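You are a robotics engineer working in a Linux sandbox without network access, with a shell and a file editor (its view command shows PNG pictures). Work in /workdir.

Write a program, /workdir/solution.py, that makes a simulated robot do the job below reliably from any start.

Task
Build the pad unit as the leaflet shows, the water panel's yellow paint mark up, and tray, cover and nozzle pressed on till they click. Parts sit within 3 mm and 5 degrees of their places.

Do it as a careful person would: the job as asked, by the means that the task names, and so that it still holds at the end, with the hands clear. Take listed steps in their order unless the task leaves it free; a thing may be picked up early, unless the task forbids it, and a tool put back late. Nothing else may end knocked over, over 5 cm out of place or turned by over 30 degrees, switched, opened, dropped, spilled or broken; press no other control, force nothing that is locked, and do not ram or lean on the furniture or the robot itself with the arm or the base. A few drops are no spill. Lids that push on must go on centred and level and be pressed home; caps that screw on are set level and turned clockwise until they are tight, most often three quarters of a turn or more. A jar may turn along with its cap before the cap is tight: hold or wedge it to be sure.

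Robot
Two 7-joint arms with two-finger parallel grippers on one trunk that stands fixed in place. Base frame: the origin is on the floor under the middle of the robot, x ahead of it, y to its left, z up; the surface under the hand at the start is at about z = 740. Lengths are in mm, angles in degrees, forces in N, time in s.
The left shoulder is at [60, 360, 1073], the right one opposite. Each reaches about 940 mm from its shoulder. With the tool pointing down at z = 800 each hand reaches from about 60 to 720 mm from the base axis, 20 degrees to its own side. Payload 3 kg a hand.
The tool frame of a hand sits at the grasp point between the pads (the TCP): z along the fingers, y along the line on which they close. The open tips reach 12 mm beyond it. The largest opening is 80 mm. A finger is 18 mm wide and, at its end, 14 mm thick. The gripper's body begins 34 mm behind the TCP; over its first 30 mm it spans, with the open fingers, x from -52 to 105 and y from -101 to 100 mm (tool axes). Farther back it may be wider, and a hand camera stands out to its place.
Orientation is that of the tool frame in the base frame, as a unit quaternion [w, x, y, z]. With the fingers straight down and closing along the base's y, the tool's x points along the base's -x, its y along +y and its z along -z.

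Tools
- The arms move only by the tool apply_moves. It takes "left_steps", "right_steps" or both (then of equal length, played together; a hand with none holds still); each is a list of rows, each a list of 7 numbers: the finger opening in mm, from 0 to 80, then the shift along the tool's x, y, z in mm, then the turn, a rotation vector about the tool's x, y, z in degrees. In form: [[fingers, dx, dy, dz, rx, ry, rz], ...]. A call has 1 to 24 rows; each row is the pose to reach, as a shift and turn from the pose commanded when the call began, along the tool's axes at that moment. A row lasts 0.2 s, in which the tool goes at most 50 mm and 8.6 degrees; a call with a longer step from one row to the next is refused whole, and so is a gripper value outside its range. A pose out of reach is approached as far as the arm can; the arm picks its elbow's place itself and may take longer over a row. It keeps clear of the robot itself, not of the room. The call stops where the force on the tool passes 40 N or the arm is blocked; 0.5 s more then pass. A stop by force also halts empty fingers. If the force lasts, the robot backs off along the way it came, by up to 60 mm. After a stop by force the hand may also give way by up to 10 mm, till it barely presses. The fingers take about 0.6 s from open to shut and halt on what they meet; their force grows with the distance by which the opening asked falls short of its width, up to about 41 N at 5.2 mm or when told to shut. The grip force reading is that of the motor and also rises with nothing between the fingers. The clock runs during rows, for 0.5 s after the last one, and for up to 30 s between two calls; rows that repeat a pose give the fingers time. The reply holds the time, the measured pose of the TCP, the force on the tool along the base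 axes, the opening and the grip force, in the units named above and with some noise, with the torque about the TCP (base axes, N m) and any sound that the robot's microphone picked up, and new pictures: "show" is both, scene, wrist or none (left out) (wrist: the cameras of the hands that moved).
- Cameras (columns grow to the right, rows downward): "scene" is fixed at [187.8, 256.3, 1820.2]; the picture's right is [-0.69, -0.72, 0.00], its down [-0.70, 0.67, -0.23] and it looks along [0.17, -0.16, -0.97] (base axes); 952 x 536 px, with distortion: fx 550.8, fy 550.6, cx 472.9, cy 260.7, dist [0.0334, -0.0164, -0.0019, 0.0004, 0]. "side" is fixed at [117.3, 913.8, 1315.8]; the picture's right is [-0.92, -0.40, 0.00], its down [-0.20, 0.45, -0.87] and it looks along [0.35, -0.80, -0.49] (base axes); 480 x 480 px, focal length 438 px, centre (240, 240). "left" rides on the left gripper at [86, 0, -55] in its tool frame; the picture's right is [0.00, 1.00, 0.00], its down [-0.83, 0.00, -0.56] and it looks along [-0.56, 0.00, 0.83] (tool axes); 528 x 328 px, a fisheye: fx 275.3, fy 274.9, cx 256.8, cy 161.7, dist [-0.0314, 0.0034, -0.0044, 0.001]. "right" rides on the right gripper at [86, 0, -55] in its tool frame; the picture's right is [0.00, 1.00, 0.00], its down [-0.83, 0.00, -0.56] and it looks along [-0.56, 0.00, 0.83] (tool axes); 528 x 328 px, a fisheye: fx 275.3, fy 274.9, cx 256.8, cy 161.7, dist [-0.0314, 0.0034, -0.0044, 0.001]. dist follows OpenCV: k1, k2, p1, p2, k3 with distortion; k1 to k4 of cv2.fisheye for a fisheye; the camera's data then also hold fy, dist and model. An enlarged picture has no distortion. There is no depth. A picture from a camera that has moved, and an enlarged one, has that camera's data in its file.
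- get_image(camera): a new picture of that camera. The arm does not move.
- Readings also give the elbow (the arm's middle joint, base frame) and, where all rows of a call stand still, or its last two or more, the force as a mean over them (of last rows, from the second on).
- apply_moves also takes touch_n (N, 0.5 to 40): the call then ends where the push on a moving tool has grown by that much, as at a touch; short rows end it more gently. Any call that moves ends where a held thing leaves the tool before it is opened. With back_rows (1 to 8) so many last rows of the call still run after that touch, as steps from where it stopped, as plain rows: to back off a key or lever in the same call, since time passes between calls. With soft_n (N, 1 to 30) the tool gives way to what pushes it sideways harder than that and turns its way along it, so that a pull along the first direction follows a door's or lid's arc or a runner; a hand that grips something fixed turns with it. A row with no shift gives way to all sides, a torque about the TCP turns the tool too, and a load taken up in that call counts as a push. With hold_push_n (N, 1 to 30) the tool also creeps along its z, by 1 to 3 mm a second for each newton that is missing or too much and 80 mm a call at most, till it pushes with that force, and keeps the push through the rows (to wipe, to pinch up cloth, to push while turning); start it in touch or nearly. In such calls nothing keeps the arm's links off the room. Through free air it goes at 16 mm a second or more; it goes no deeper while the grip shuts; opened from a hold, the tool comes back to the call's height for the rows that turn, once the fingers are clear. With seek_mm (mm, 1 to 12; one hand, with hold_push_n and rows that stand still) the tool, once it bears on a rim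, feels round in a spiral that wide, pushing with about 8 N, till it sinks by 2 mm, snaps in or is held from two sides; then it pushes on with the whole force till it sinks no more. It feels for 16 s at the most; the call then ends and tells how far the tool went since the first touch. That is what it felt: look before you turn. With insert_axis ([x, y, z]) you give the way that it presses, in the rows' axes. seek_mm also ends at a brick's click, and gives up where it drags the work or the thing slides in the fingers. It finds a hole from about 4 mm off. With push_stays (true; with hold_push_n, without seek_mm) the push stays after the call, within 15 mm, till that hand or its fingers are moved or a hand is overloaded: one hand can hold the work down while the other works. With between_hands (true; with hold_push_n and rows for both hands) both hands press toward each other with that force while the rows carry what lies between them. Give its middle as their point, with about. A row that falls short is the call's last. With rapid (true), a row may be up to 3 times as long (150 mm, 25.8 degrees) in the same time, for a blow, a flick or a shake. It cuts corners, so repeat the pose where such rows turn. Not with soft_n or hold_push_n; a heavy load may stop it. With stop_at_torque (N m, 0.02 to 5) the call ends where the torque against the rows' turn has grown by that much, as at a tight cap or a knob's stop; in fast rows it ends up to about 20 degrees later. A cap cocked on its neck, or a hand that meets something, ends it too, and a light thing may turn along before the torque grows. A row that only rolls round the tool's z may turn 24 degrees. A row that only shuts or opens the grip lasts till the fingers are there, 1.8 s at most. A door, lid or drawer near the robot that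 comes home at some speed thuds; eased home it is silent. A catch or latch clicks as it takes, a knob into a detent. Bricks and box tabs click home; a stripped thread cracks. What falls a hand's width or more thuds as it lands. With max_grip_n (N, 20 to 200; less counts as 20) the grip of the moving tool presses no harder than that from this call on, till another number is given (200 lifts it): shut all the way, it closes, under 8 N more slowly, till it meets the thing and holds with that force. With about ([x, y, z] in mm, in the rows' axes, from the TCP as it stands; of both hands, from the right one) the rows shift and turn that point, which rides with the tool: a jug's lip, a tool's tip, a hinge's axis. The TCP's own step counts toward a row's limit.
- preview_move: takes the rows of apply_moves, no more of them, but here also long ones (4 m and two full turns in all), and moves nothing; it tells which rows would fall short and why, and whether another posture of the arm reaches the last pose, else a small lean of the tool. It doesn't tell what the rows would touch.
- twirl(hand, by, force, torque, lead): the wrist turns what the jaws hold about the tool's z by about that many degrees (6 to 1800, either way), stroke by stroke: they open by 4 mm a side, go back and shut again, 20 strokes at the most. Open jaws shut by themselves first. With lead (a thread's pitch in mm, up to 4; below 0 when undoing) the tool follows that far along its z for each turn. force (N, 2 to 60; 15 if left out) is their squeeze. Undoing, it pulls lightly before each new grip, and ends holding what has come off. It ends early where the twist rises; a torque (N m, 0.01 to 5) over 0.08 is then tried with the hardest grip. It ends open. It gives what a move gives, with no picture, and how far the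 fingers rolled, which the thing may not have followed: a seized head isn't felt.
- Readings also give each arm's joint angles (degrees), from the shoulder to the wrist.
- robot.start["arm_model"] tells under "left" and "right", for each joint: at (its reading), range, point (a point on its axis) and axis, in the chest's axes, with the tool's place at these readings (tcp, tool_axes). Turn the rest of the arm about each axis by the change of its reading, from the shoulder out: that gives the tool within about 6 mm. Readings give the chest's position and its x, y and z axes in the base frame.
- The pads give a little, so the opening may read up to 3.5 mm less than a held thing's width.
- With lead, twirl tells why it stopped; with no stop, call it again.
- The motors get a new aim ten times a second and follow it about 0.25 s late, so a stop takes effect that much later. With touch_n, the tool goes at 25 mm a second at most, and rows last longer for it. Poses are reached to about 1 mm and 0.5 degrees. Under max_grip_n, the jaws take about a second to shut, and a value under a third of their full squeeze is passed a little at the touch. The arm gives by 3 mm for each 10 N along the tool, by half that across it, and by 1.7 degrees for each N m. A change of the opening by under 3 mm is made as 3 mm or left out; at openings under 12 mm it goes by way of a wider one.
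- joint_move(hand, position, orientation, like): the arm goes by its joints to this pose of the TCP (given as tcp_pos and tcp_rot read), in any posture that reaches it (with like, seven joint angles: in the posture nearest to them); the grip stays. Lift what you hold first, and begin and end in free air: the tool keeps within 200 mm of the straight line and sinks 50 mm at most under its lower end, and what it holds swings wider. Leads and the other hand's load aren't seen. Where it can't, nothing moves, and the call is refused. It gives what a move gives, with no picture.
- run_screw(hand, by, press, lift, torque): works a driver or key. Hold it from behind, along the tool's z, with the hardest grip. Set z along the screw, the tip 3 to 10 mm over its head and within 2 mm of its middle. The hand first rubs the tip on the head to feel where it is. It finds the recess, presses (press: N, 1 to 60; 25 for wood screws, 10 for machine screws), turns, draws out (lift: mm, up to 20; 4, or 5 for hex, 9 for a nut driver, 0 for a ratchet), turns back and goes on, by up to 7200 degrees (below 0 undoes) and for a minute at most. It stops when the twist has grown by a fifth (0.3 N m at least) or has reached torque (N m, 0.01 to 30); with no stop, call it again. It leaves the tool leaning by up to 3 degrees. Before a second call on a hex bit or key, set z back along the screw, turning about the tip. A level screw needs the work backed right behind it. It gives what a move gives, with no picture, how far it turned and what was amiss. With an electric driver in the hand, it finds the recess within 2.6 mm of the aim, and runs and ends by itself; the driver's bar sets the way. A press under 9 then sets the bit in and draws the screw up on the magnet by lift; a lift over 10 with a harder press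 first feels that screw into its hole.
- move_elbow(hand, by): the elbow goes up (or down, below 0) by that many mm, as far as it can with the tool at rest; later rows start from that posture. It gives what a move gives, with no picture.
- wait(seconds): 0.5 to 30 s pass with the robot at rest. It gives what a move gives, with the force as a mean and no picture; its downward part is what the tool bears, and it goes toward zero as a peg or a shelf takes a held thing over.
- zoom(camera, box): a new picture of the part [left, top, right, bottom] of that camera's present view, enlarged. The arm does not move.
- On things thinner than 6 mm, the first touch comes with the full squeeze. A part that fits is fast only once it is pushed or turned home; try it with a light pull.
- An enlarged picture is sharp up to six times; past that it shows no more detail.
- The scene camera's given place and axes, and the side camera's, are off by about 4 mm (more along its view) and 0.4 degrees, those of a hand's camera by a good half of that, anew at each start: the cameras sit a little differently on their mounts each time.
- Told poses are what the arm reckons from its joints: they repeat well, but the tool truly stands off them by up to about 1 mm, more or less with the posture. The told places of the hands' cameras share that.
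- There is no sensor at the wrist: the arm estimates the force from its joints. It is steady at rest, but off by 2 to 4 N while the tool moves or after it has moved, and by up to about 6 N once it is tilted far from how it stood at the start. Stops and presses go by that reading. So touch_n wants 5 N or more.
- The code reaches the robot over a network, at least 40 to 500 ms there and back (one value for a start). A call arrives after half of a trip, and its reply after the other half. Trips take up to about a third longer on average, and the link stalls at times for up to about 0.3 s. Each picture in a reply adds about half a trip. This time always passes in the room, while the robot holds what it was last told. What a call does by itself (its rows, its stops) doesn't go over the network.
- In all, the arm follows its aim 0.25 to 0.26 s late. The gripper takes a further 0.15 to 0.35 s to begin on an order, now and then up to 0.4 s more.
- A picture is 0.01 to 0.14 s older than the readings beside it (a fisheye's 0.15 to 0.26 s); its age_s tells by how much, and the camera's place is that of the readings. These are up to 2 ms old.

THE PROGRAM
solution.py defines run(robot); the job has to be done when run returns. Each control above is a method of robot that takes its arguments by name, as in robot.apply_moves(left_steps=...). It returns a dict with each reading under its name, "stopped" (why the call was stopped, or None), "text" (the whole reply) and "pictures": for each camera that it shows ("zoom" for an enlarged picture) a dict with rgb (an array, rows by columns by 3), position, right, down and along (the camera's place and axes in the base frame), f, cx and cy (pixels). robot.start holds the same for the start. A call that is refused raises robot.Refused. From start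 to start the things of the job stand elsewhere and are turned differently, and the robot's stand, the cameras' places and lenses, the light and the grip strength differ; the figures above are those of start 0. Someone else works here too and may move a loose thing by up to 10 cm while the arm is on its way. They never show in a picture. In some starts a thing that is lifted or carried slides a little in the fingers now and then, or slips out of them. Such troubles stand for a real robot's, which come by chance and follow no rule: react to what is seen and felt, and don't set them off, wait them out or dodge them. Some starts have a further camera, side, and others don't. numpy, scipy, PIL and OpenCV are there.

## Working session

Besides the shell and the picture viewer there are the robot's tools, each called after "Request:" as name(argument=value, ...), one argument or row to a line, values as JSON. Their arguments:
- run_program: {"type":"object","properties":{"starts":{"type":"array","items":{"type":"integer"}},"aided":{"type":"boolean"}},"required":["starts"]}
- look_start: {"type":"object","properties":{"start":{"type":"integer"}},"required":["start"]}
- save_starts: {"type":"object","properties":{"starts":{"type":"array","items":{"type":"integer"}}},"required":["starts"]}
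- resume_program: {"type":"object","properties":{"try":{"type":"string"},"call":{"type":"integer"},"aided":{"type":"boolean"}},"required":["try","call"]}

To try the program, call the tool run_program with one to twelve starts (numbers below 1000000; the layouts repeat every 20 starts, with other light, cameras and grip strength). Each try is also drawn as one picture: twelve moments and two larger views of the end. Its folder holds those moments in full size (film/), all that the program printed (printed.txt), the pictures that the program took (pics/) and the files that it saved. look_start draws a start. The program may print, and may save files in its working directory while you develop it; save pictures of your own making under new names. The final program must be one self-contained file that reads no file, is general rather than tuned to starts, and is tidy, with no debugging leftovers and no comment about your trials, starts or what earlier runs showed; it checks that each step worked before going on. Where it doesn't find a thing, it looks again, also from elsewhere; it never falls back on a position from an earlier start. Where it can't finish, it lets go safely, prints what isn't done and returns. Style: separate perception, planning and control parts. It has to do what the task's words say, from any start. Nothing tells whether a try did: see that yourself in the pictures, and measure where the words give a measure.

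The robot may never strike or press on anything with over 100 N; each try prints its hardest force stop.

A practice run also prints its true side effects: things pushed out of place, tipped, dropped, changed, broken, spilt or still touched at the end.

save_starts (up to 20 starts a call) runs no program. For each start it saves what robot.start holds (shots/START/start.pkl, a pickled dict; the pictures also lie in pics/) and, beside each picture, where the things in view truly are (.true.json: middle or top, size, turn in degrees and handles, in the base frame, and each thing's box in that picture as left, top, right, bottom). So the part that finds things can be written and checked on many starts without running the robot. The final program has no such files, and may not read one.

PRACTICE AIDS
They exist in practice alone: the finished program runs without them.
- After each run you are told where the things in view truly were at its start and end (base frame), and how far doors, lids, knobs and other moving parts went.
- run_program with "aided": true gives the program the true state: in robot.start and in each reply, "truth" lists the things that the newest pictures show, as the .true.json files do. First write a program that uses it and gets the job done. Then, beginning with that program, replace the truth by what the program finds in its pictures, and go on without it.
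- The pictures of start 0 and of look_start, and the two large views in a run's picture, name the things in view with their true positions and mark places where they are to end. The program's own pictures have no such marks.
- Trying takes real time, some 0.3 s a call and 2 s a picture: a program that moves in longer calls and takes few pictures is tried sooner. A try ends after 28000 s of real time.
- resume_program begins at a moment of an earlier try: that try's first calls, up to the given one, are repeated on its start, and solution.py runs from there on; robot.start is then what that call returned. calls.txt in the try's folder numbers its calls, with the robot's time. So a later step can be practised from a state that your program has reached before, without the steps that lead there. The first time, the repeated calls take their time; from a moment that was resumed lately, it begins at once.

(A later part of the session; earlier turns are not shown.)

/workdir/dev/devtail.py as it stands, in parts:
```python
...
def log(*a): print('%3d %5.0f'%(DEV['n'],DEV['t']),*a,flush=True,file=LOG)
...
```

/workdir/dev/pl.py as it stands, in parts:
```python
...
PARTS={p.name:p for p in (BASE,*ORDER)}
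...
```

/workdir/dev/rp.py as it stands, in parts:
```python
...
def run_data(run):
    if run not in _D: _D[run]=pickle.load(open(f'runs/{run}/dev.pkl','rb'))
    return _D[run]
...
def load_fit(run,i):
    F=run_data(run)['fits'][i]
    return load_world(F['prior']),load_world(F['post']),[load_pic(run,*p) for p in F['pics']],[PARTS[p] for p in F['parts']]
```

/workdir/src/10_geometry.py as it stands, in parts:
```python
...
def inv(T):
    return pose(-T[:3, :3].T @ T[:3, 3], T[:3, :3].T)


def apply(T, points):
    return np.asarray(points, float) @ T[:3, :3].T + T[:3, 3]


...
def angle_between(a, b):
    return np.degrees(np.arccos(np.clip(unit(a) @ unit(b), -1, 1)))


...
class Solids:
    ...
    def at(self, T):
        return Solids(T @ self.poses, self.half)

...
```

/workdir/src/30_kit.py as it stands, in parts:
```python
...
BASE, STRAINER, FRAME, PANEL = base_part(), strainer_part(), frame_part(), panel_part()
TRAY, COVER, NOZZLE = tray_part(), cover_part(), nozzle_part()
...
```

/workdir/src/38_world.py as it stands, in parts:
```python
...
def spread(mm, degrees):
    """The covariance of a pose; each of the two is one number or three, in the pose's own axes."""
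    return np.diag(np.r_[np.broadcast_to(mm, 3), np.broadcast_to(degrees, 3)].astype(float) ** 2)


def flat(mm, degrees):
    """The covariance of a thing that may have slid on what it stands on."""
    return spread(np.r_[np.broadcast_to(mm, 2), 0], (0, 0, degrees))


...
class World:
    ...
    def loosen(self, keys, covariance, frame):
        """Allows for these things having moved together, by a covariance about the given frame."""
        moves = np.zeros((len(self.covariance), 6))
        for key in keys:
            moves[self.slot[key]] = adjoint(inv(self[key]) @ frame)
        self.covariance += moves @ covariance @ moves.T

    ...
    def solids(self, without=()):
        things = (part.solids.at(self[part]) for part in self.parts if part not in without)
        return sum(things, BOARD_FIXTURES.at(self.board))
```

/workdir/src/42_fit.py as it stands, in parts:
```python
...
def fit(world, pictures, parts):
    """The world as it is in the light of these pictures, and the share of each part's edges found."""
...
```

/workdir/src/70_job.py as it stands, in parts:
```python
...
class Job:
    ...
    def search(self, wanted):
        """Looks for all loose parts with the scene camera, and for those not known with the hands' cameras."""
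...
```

```bash
cd /workdir && export OMP_NUM_THREADS=1 && cat > dev/rf.py <<'E'
# rf.py part run... : refit logged fits with the present model, compare with truth
exec(open('/workdir/dev/rp.py').read())
import re
OLD={BASE:52,STRAINER:12,FRAME:135.5,PANEL:0,TRAY:-25.5,COVER:-14.5,NOZZLE:7}
NEW={**OLD,FRAME:134.8}
def logged(run):
    out={}
    for l in open(f'runs/{run}/log.txt'):
        m=re.match(r' *\d+ +\d+ #(\d+) ',l)
        if not m: continue
        d=out[int(m[1])]={}
        for seg in l.split(';'):
            mm=re.search(r'(\w+) \d\.\d\d\S*(?: \S+ \S+\))? d\S+ T-B\[([^\]]*)\]',seg)
            if mm and mm[1] in PARTS: d[PARTS[mm[1]]]=np.array(mm[2].split(),float)
    return out
def truth_centres(run,i,T):
    old=OLD if int(run[:3])<24 else NEW
    return {p:apply(T[p],[0,0,old[p]])+v for p,v in logged(run).get(i,{}).items()}
def tb(T,tr,p): return np.round(tr[p]-apply(T[p],[0,0,NEW[p]]),1) if p in tr else None
if __name__=='__main__':
    part=PARTS[sys.argv[1]]; OUT={}
    for run in sys.argv[2:]:
        for i,F in enumerate(run_data(run)['fits']):
            if F['parts'][0]!=part.name or F['tag']=='tour': continue
            W,T,pics,parts=load_fit(run,i); tr=truth_centres(run,i,T)
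            if part not in tr: continue
            W.loosen([part],spread(2,.5) if W.carrier[part] is not BASE else flat(3,.5),part.solids.at(W[part]).middle)
            T2,sup=fit(W,pics,parts); OUT[run,i]=(T2.local,T2.carrier)
            print(run,i,'held' if W.carrier[part] is not BASE else '    ',''.join(p.camera[0] for p in pics).ljust(9),'%.2f->%.2f'%(F['support'][part.name],sup[part]),tb(T,tr,part),'->',tb(T2,tr,part),tb(T2,tr,BASE),'tilt %.1f'%angle_between(T2[part][:3,2],Z))
            OUT[run,i]=(float(sup[part]),[inv(T2[part])@T2[p.camera] for p in pics],T2[part])
    pickle.dump(OUT,open('/tmp/rf_%s_%s.pkl'%(part.name,sys.argv[2]),'wb'))
E
(python dev/rf.py frame 022_start20 022_start26 021_start24 > /tmp/o1 &  python dev/rf.py frame 023_start20 022_start23 021_start27 > /tmp/o2; wait); cat /tmp/o1 /tmp/o2
```

```text
022_start20 3      s         0.77->0.81 [-0.6 -0.5 -0.8] -> [-1.3 -2.9 -0.5] None tilt 90.1
022_start20 13      s         0.77->0.82 [ 0.8 -1.2 -2.6] -> [-0.  -0.1 -2.4] None tilt 90.1
022_start20 31      s         0.84->0.80 [ 0.9 -0.6 -1.4] -> [ 0.4 -0.7 -1.4] None tilt 90.0
022_start20 36      r         0.70->0.78 [ 0.8  0.9 -1.3] -> [ 0.1 -0.1 -1.6] None tilt 89.8
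022_start20 37      r         0.62->0.67 [ 5.3  1.1 -1.3] -> [ 3.3 -0.4 -1.6] None tilt 90.0
022_start20 38      r         0.68->0.76 [ 2.   0.9 -1.3] -> [ 0.2 -0.4 -1.5] None tilt 89.8
022_start20 39      r         0.60->0.71 [ 2.7  1.1 -1.3] -> [ 3.6 -0.1 -1.5] None tilt 90.0
022_start20 40 held r         0.81->0.79 [ 3.1  0.7 -0.6] -> [ 2.  -0.7 -1.3] None tilt 90.0
022_start20 41 held r         0.88->0.93 [0.5 0.7 2.8] -> [ 1.7 -0.8  2. ] [ 1.4 -1.1 -0.4] tilt 0.1
022_start20 42 held lllrsss   0.65->0.63 [1.2 0.5 5.4] -> [ 2.  -0.6  3.6] [ 1.7 -0.6 -0.5] tilt 0.6
022_start20 43 held lllrsss   0.61->0.68 [ 0.9 -0.2  5.5] -> [1.4 0.1 5. ] [ 0.9 -0.5 -0.5] tilt 0.2
022_start20 44 held lllrsss   0.63->0.66 [ 0.8 -0.1  5.6] -> [1.5 0.9 3. ] [ 0.6  0.1 -0.5] tilt 0.3
022_start20 45 held lllrsss   0.72->0.76 [ 0.6 -0.3  4.9] -> [1.  0.5 2. ] [ 0.5  0.4 -0.5] tilt 0.2
022_start20 46 held lllrs     0.75->0.78 [ 1.3 -0.7  3.2] -> [1.  0.1 3.1] [ 1.1 -0.1 -0.5] tilt 0.2
022_start20 47      lllrrrs   0.69->0.73 [ 0.8 -0.4  2. ] -> [0.4 0.5 1.9] [ 0.7  0.7 -0.6] tilt 0.1
022_start26 3      s         0.89->0.80 [ 2.8 11.6 -1.1] -> [ 1.2  0.  -0. ] None tilt 90.2
022_start26 13      s         0.88->0.65 [ 1.4  0.3 -2.6] -> [ 0.6  0.9 -2.2] None tilt 90.2
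022_start26 27      s         0.89->0.82 [ 2.1  1.2 -1.8] -> [ 2.8 -0.2 -1.8] None tilt 90.1
022_start26 32      r         0.64->0.80 [ 1.7  1.  -1.9] -> [ 1.6 -0.4 -1.7] None tilt 90.0
022_start26 33      r         0.63->0.72 [ 7.1  1.3 -1.9] -> [ 6.6  0.2 -1.8] None tilt 90.1
022_start26 34      r         0.68->0.76 [ 1.1  1.1 -1.9] -> [ 1.2  0.3 -1.8] None tilt 89.9
022_start26 35      r         0.66->0.69 [ 6.   1.3 -2. ] -> [ 6.9  0.2 -1.9] None tilt 90.1
022_start26 36      r         0.67->0.77 [ 2.3  1.5 -2. ] -> [ 1.8  0.2 -1.9] None tilt 90.0
022_start26 37      r         0.58->0.68 [ 5.7  1.2 -2. ] -> [ 6.   0.2 -1.9] None tilt 90.2
022_start26 38 held r         0.77->0.74 [6.8 1.5 0.2] -> [ 5.  -0.2 -1.5] None tilt 90.4
022_start26 39 held r         0.85->0.87 [0.5 1.3 2.4] -> [ 2.5 -0.1  1.5] [ 1.1 -0.8 -0.3] tilt 0.3
022_start26 40 held lllrs     0.67->0.73 [1.6 1.2 4.9] -> [ 2.4 -0.1  0.5] [ 2.  -1.  -0.2] tilt 0.6
022_start26 41 held lllrss    0.65->0.55 [ 1.8 -1.1  5.8] -> [ 3.1 -0.6 19.4] [ 1.5 -0.9 -0.4] tilt 1.2
022_start26 42 held lllrs     0.63->0.69 [ 2.3 -1.6  3.5] -> [ 2.3 -0.4  3.3] [ 1.6 -0.8 -0.3] tilt 0.3
022_start26 43 held lllrs     0.66->0.64 [ 1.5 -0.4  5.7] -> [ 1.4 -0.   3.4] [ 1.6 -0.8 -0.3] tilt 0.1
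022_start26 44 held r         0.90->0.86 [ 1.4 -0.2  9.7] -> [ 2.4 -1.5  4.6] [ 1.4 -0.6 -0.3] tilt 0.5
022_start26 45 held lllrsss   0.63->0.68 [ 1.5 -0.4  5.6] -> [ 2.3 -0.6  2.6] [ 1.8 -0.5 -0.3] tilt 0.1
022_start26 46 held lllrsss   0.66->0.66 [ 1.  -0.4  4.3] -> [1.3 0.2 2.9] [ 1.5 -0.1 -0.3] tilt 0.1
022_start26 47 held lllrsss   0.71->0.72 [ 1.1 -0.3  5.6] -> [1.7 0.6 2.6] [ 1.5 -0.  -0.4] tilt 0.1
022_start26 48 held lllrsss   0.71->0.71 [ 1.3 -0.2  4.5] -> [1.5 0.7 3. ] [ 1.1 -0.1 -0.3] tilt 0.1
022_start26 49      lllrrrsss 0.66->0.71 [ 0.3 -0.4  3.8] -> [0.4 0.7 2.1] [ 1.1  0.4 -0.5] tilt 0.1
022_start26 67      lls       0.43->0.41 [ 1.5 -1.9 -0.4] -> [ 1.5  0.7 -0.4] [ 2.   0.1 -0.5] tilt 0.1
021_start24 3      s         0.75->0.76 [-15.8   9.5  -1.1] -> [-13.4   1.5  -0.1] None tilt 90.1
021_start24 16      s         0.75->0.68 [ 1.9 -0.9 -2.5] -> [ 1.5 -0.3 -2. ] None tilt 90.2
021_start24 35      s         0.77->0.62 [ 2.3  0.6 -2.1] -> [ 1.7  1.3 -1.8] None tilt 90.5
021_start24 40      l         0.68->0.84 [-0.   0.7 -1.7] -> [ 1.6 -0.5 -1.7] None tilt 89.9
021_start24 41      l         0.83->0.83 [ 1.1  0.7 -1.8] -> [ 0.5 -0.2 -1.9] None tilt 90.5
021_start24 42 held l         0.89->0.91 [ 2.9  0.9 -0.2] -> [ 1.6 -0.2 -2.2] None tilt 89.7
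021_start24 43 held l         0.86->0.75 [ 3.2  0.7 -4.8] -> [ 1.2 -0.5  1.8] [ 0.7 -0.6 -0.4] tilt 0.3
021_start24 44 held l         0.86->0.75 [ 3.2  0.7 -4.8] -> [ 1.2 -0.5  1.8] None tilt 0.3
021_start24 45 held lrrr      0.75->0.74 [-0.5  0.2  3.5] -> [ 0.9 -0.5  4. ] [-0.5 -1.  -0.5] tilt 0.5
021_start24 46 held lrrr      0.79->0.75 [-1.2 -0.   3.4] -> [ 0.3 -0.6  1.3] [ 0.4 -0.6 -0.5] tilt 0.2
021_start24 47 held lrrr      0.77->0.68 [-1.   0.1  3.8] -> [ 0.3 -0.5  3.5] [ 0.7 -0.5 -0.4] tilt 0.5
021_start24 48 held lrrr      0.76->0.71 [-0.4 -0.6  3.1] -> [ 1.1 -1.2  3.2] [ 0.1 -0.4 -0.4] tilt 0.5
021_start24 49 held lrrr      0.74->0.68 [-1.3  0.3  3.9] -> [ 0.3 -0.3  3.5] [ 0.5 -0.4  0.6] tilt 1.3
021_start24 50      lllrrr    0.75->0.72 [-1.3  0.4  3.5] -> [-0.5 -0.4  2.1] [-0.1 -0.2 -0.5] tilt 0.5
023_start20 3      s         0.75->0.81 [-1.  -0.7 -0.8] -> [-0.7 -2.9 -0.5] None tilt 90.1
023_start20 13      s         0.77->0.83 [ 1.2 -0.9 -2.5] -> [ 0.5  0.2 -2.3] None tilt 90.1
023_start20 21      s         0.77->0.82 [ 1.4  0.2 -2.1] -> [ 0.7  1.5 -2. ] None tilt 90.1
023_start20 35      s         0.81->0.78 [ 1.4  0.3 -1.5] -> [ 1.1 -0.  -1.5] None tilt 90.1
023_start20 40      r         0.74->0.83 [ 1.   1.2 -1.3] -> [-0.3 -0.2 -1.6] None tilt 89.9
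023_start20 41      r         0.65->0.75 [ 5.4  1.6 -1.3] -> [ 3.4  0.2 -1.5] None tilt 90.1
023_start20 42      r         0.70->0.74 [ 2.5  1.1 -1.3] -> [ 0.6 -0.2 -1.6] None tilt 89.9
023_start20 43      r         0.70->0.76 [ 2.9  1.4 -1.3] -> [ 2.7  0.1 -1.5] None tilt 90.1
023_start20 44 held r         0.90->0.93 [ 3.8  2.  -0.2] -> [ 2.4  0.6 -1.6] None tilt 90.0
023_start20 45 held r         0.90->0.88 [-0.5  0.9  4. ] -> [ 1.4 -0.6  2.2] [ 1.3 -0.3 -0.6] tilt 0.3
023_start20 46 held lllrsss   0.68->0.58 [1.1 1.7 6.5] -> [1.9 2.1 3.8] [ 1.3 -1.7 -0.7] tilt 0.7
023_start20 47 held lllrsss   0.55->0.63 [1.1 1.6 6.5] -> [ 1.7 -0.3  5.2] [ 1.2 -0.8 -0.7] tilt 0.3
023_start20 48 held lllrsss   0.50->0.65 [0.8 1.2 6.1] -> [1.1 0.  4.1] [ 1.  -0.4 -0.7] tilt 1.1
023_start20 49 held r         0.89->0.92 [0.9 0.9 6.3] -> [ 2.1 -0.8  4.2] [ 0.7 -0.4 -0.6] tilt 0.5
023_start20 50 held lllrsss   0.60->0.67 [0.7 1.4 7. ] -> [ 1.4 -0.5  4.8] [ 0.8 -0.5 -0.7] tilt 0.4
023_start20 51 held lllrsss   0.60->0.62 [0.9 1.6 5.9] -> [ 1.8 -0.2  4.2] [ 1.1 -0.7 -0.6] tilt 0.1
023_start20 52 held r         0.89->0.93 [0.7 2.  5.4] -> [2.  0.2 3.2] [ 0.5 -0.8 -0.5] tilt 0.2
023_start20 53 held lllrsss   0.67->0.60 [0.9 2.  5.7] -> [1.8 0.2 3.9] [ 0.6 -0.8 -0.6] tilt 0.1
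023_start20 54 held lllrsss   0.61->0.68 [0.9 1.6 6.1] -> [ 1.5 -0.3  3.1] [ 1.2 -0.6 -0.6] tilt 0.2
023_start20 55 held lllrsss   0.52->0.72 [0.9 0.9 5.5] -> [ 1.3 -0.5  5.1] [ 0.3 -0.9 -0.6] tilt 0.9
023_start20 56 held r         0.87->0.91 [0.  1.9 4.9] -> [1.3 0.2 2.9] [ 0.  -0.8 -0.5] tilt 2.0
023_start20 57 held lllrsss   0.71->0.61 [0.7 0.2 4.7] -> [0.4 0.2 4.6] [-0.5 -0.7 -0.6] tilt 1.7
023_start20 58 held lllrsss   0.65->0.68 [ 1.3 -0.5  4.4] -> [ 1.1 -0.1  3.1] [ 0.8 -0.6 -0.5] tilt 0.5
023_start20 59 held lllrsss   0.72->0.69 [ 0.9 -1.   4.8] -> [ 1.  -0.2  4.2] [ 0.9 -0.6 -0.6] tilt 0.8
023_start20 60 held lllrs     0.73->0.76 [ 0.5 -1.2  7.4] -> [ 1.1 -0.3  3.2] [ 0.6 -0.8 -0.6] tilt 0.3
023_start20 61      lllrrrs   0.66->0.66 [ 0.4 -1.1  5.6] -> [ 0.6 -0.2  6.1] [ 0.7 -0.3 -0.7] tilt 0.2
022_start23 3      s         0.73->0.71 [ 6.5  5.9 -1.2] -> [ 4.8 -2.  -0.4] None tilt 90.2
022_start23 17      s         0.72->0.58 [-0.  -0.3 -1.8] -> [-0.6  0.5 -1.6] None tilt 90.1
022_start23 32      s         0.74->0.76 [ 0.8  1.3 -1.3] -> [ 0.   0.2 -1.3] None tilt 90.0
022_start23 37      r         0.81->0.81 [ 1.6  1.2 -2. ] -> [ 0.8 -0.6 -2.4] None tilt 89.9
022_start23 38      r         0.70->0.76 [ 5.8  1.  -2. ] -> [ 3.7 -0.4 -2.3] None tilt 90.0
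022_start23 39      r         0.75->0.80 [ 2.5  1.3 -2. ] -> [-0.2 -0.3 -2.2] None tilt 90.0
022_start23 40      r         0.75->0.48 [ 7.7  0.9 -2. ] -> [ 7. -0. -2.] None tilt 90.0
022_start23 41      r         0.72->0.82 [ 3.6  1.  -2. ] -> [-0.1 -0.7 -2.2] None tilt 90.0
022_start23 42      r         0.82->0.52 [ 7.3  1.1 -2. ] -> [ 6.3  0.1 -2. ] None tilt 90.1
022_start23 43 held r         0.88->0.89 [11.2  0.9  0.2] -> [ 2.3 -0.6 -2.2] None tilt 90.4
022_start23 44 held r         0.87->0.86 [-2.4  2.2 13.4] -> [0.5 0.4 4.1] [-0.1 -0.6 -0.7] tilt 1.0
022_start23 45 held lllrss    0.69->0.64 [ 0.7 -0.3  4.9] -> [ 1.6 -0.1 -0.6] [ 1.   0.1 -0.5] tilt 1.2
022_start23 46 held lllrsss   0.68->0.61 [-0.7 -0.4  4.3] -> [0.  0.3 2.2] [ 1.5 -0.  -0.6] tilt 0.7
022_start23 47 held lllrsss   0.61->0.54 [-0.7 -0.9  4.5] -> [ 0.1 -0.1  1.1] [ 0.7  0.5 -0.5] tilt 0.0
022_start23 48 held lllrsss   0.71->0.68 [-0.5 -1.1  3.9] -> [-0.7 -0.3  3.3] [ 0.2 -0.5 -0.4] tilt 0.2
022_start23 49      lllrrrsss 0.68->0.69 [-0.  -1.1  2.8] -> [-0.1  0.1  2.4] [ 0.4  0.2 -0.5] tilt 0.1
021_start27 3      s         0.76->0.86 [ 0.9  2.7 -0.8] -> [ 0.4 -0.9 -0.4] None tilt 90.1
021_start27 13      s         0.76->0.86 [ 1.8 -2.3 -2.1] -> [ 1.  -1.2 -1.7] None tilt 90.2
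021_start27 21      s         0.77->0.85 [ 1.8 -2.3 -2. ] -> [ 1.  -1.3 -1.5] None tilt 90.3
021_start27 36      s         0.77->0.85 [ 2.2 -0.7 -1.6] -> [ 1.4  0.1 -1.1] None tilt 90.4
021_start27 41      l         0.74->0.80 [ 1.9  1.  -1.2] -> [ 2.3 -0.2 -1.3] None tilt 89.9
021_start27 42      l         0.88->0.86 [ 3.5  0.7 -1.2] -> [ 1.6 -0.3 -1.6] None tilt 90.3
021_start27 43 held l         0.89->0.92 [ 3.1  0.3 -1.8] -> [ 2.4 -0.6 -0.6] None tilt 89.8
021_start27 44 held l         0.86->0.87 [0.6 0.5 5.7] -> [ 2.  -0.2  2.2] [ 0.7 -0.8 -0.4] tilt 1.2
021_start27 45 held l         0.86->0.87 [0.6 0.5 5.7] -> [ 2.  -0.2  2.2] None tilt 1.2
021_start27 46 held lrrr      0.73->0.76 [-0.7  0.   3.6] -> [ 0.4 -0.5  2.5] [ 0.4 -0.4 -0.5] tilt 0.9
021_start27 47 held lrrr      0.78->0.69 [-0.6 -0.2  3.5] -> [ 0.4 -0.6  1.5] [ 0.4 -0.3 -0.5] tilt 0.0
021_start27 48 held lrrr      0.79->0.73 [-0.9  0.1  3.7] -> [-0.7 -0.7  1.6] [ 0.6 -0.2 -0.4] tilt 0.4
021_start27 49 held lrrr      0.75->0.69 [-2.7  0.6  4.4] -> [0.5 0.2 3.5] [ 0.8 -0.  -0.4] tilt 0.6
021_start27 50      lllrrr    0.70->0.72 [-2.2  0.6  3.7] -> [-0.4 -0.7  2.5] [ 0.7 -0.1 -0.5] tilt 0.2
```

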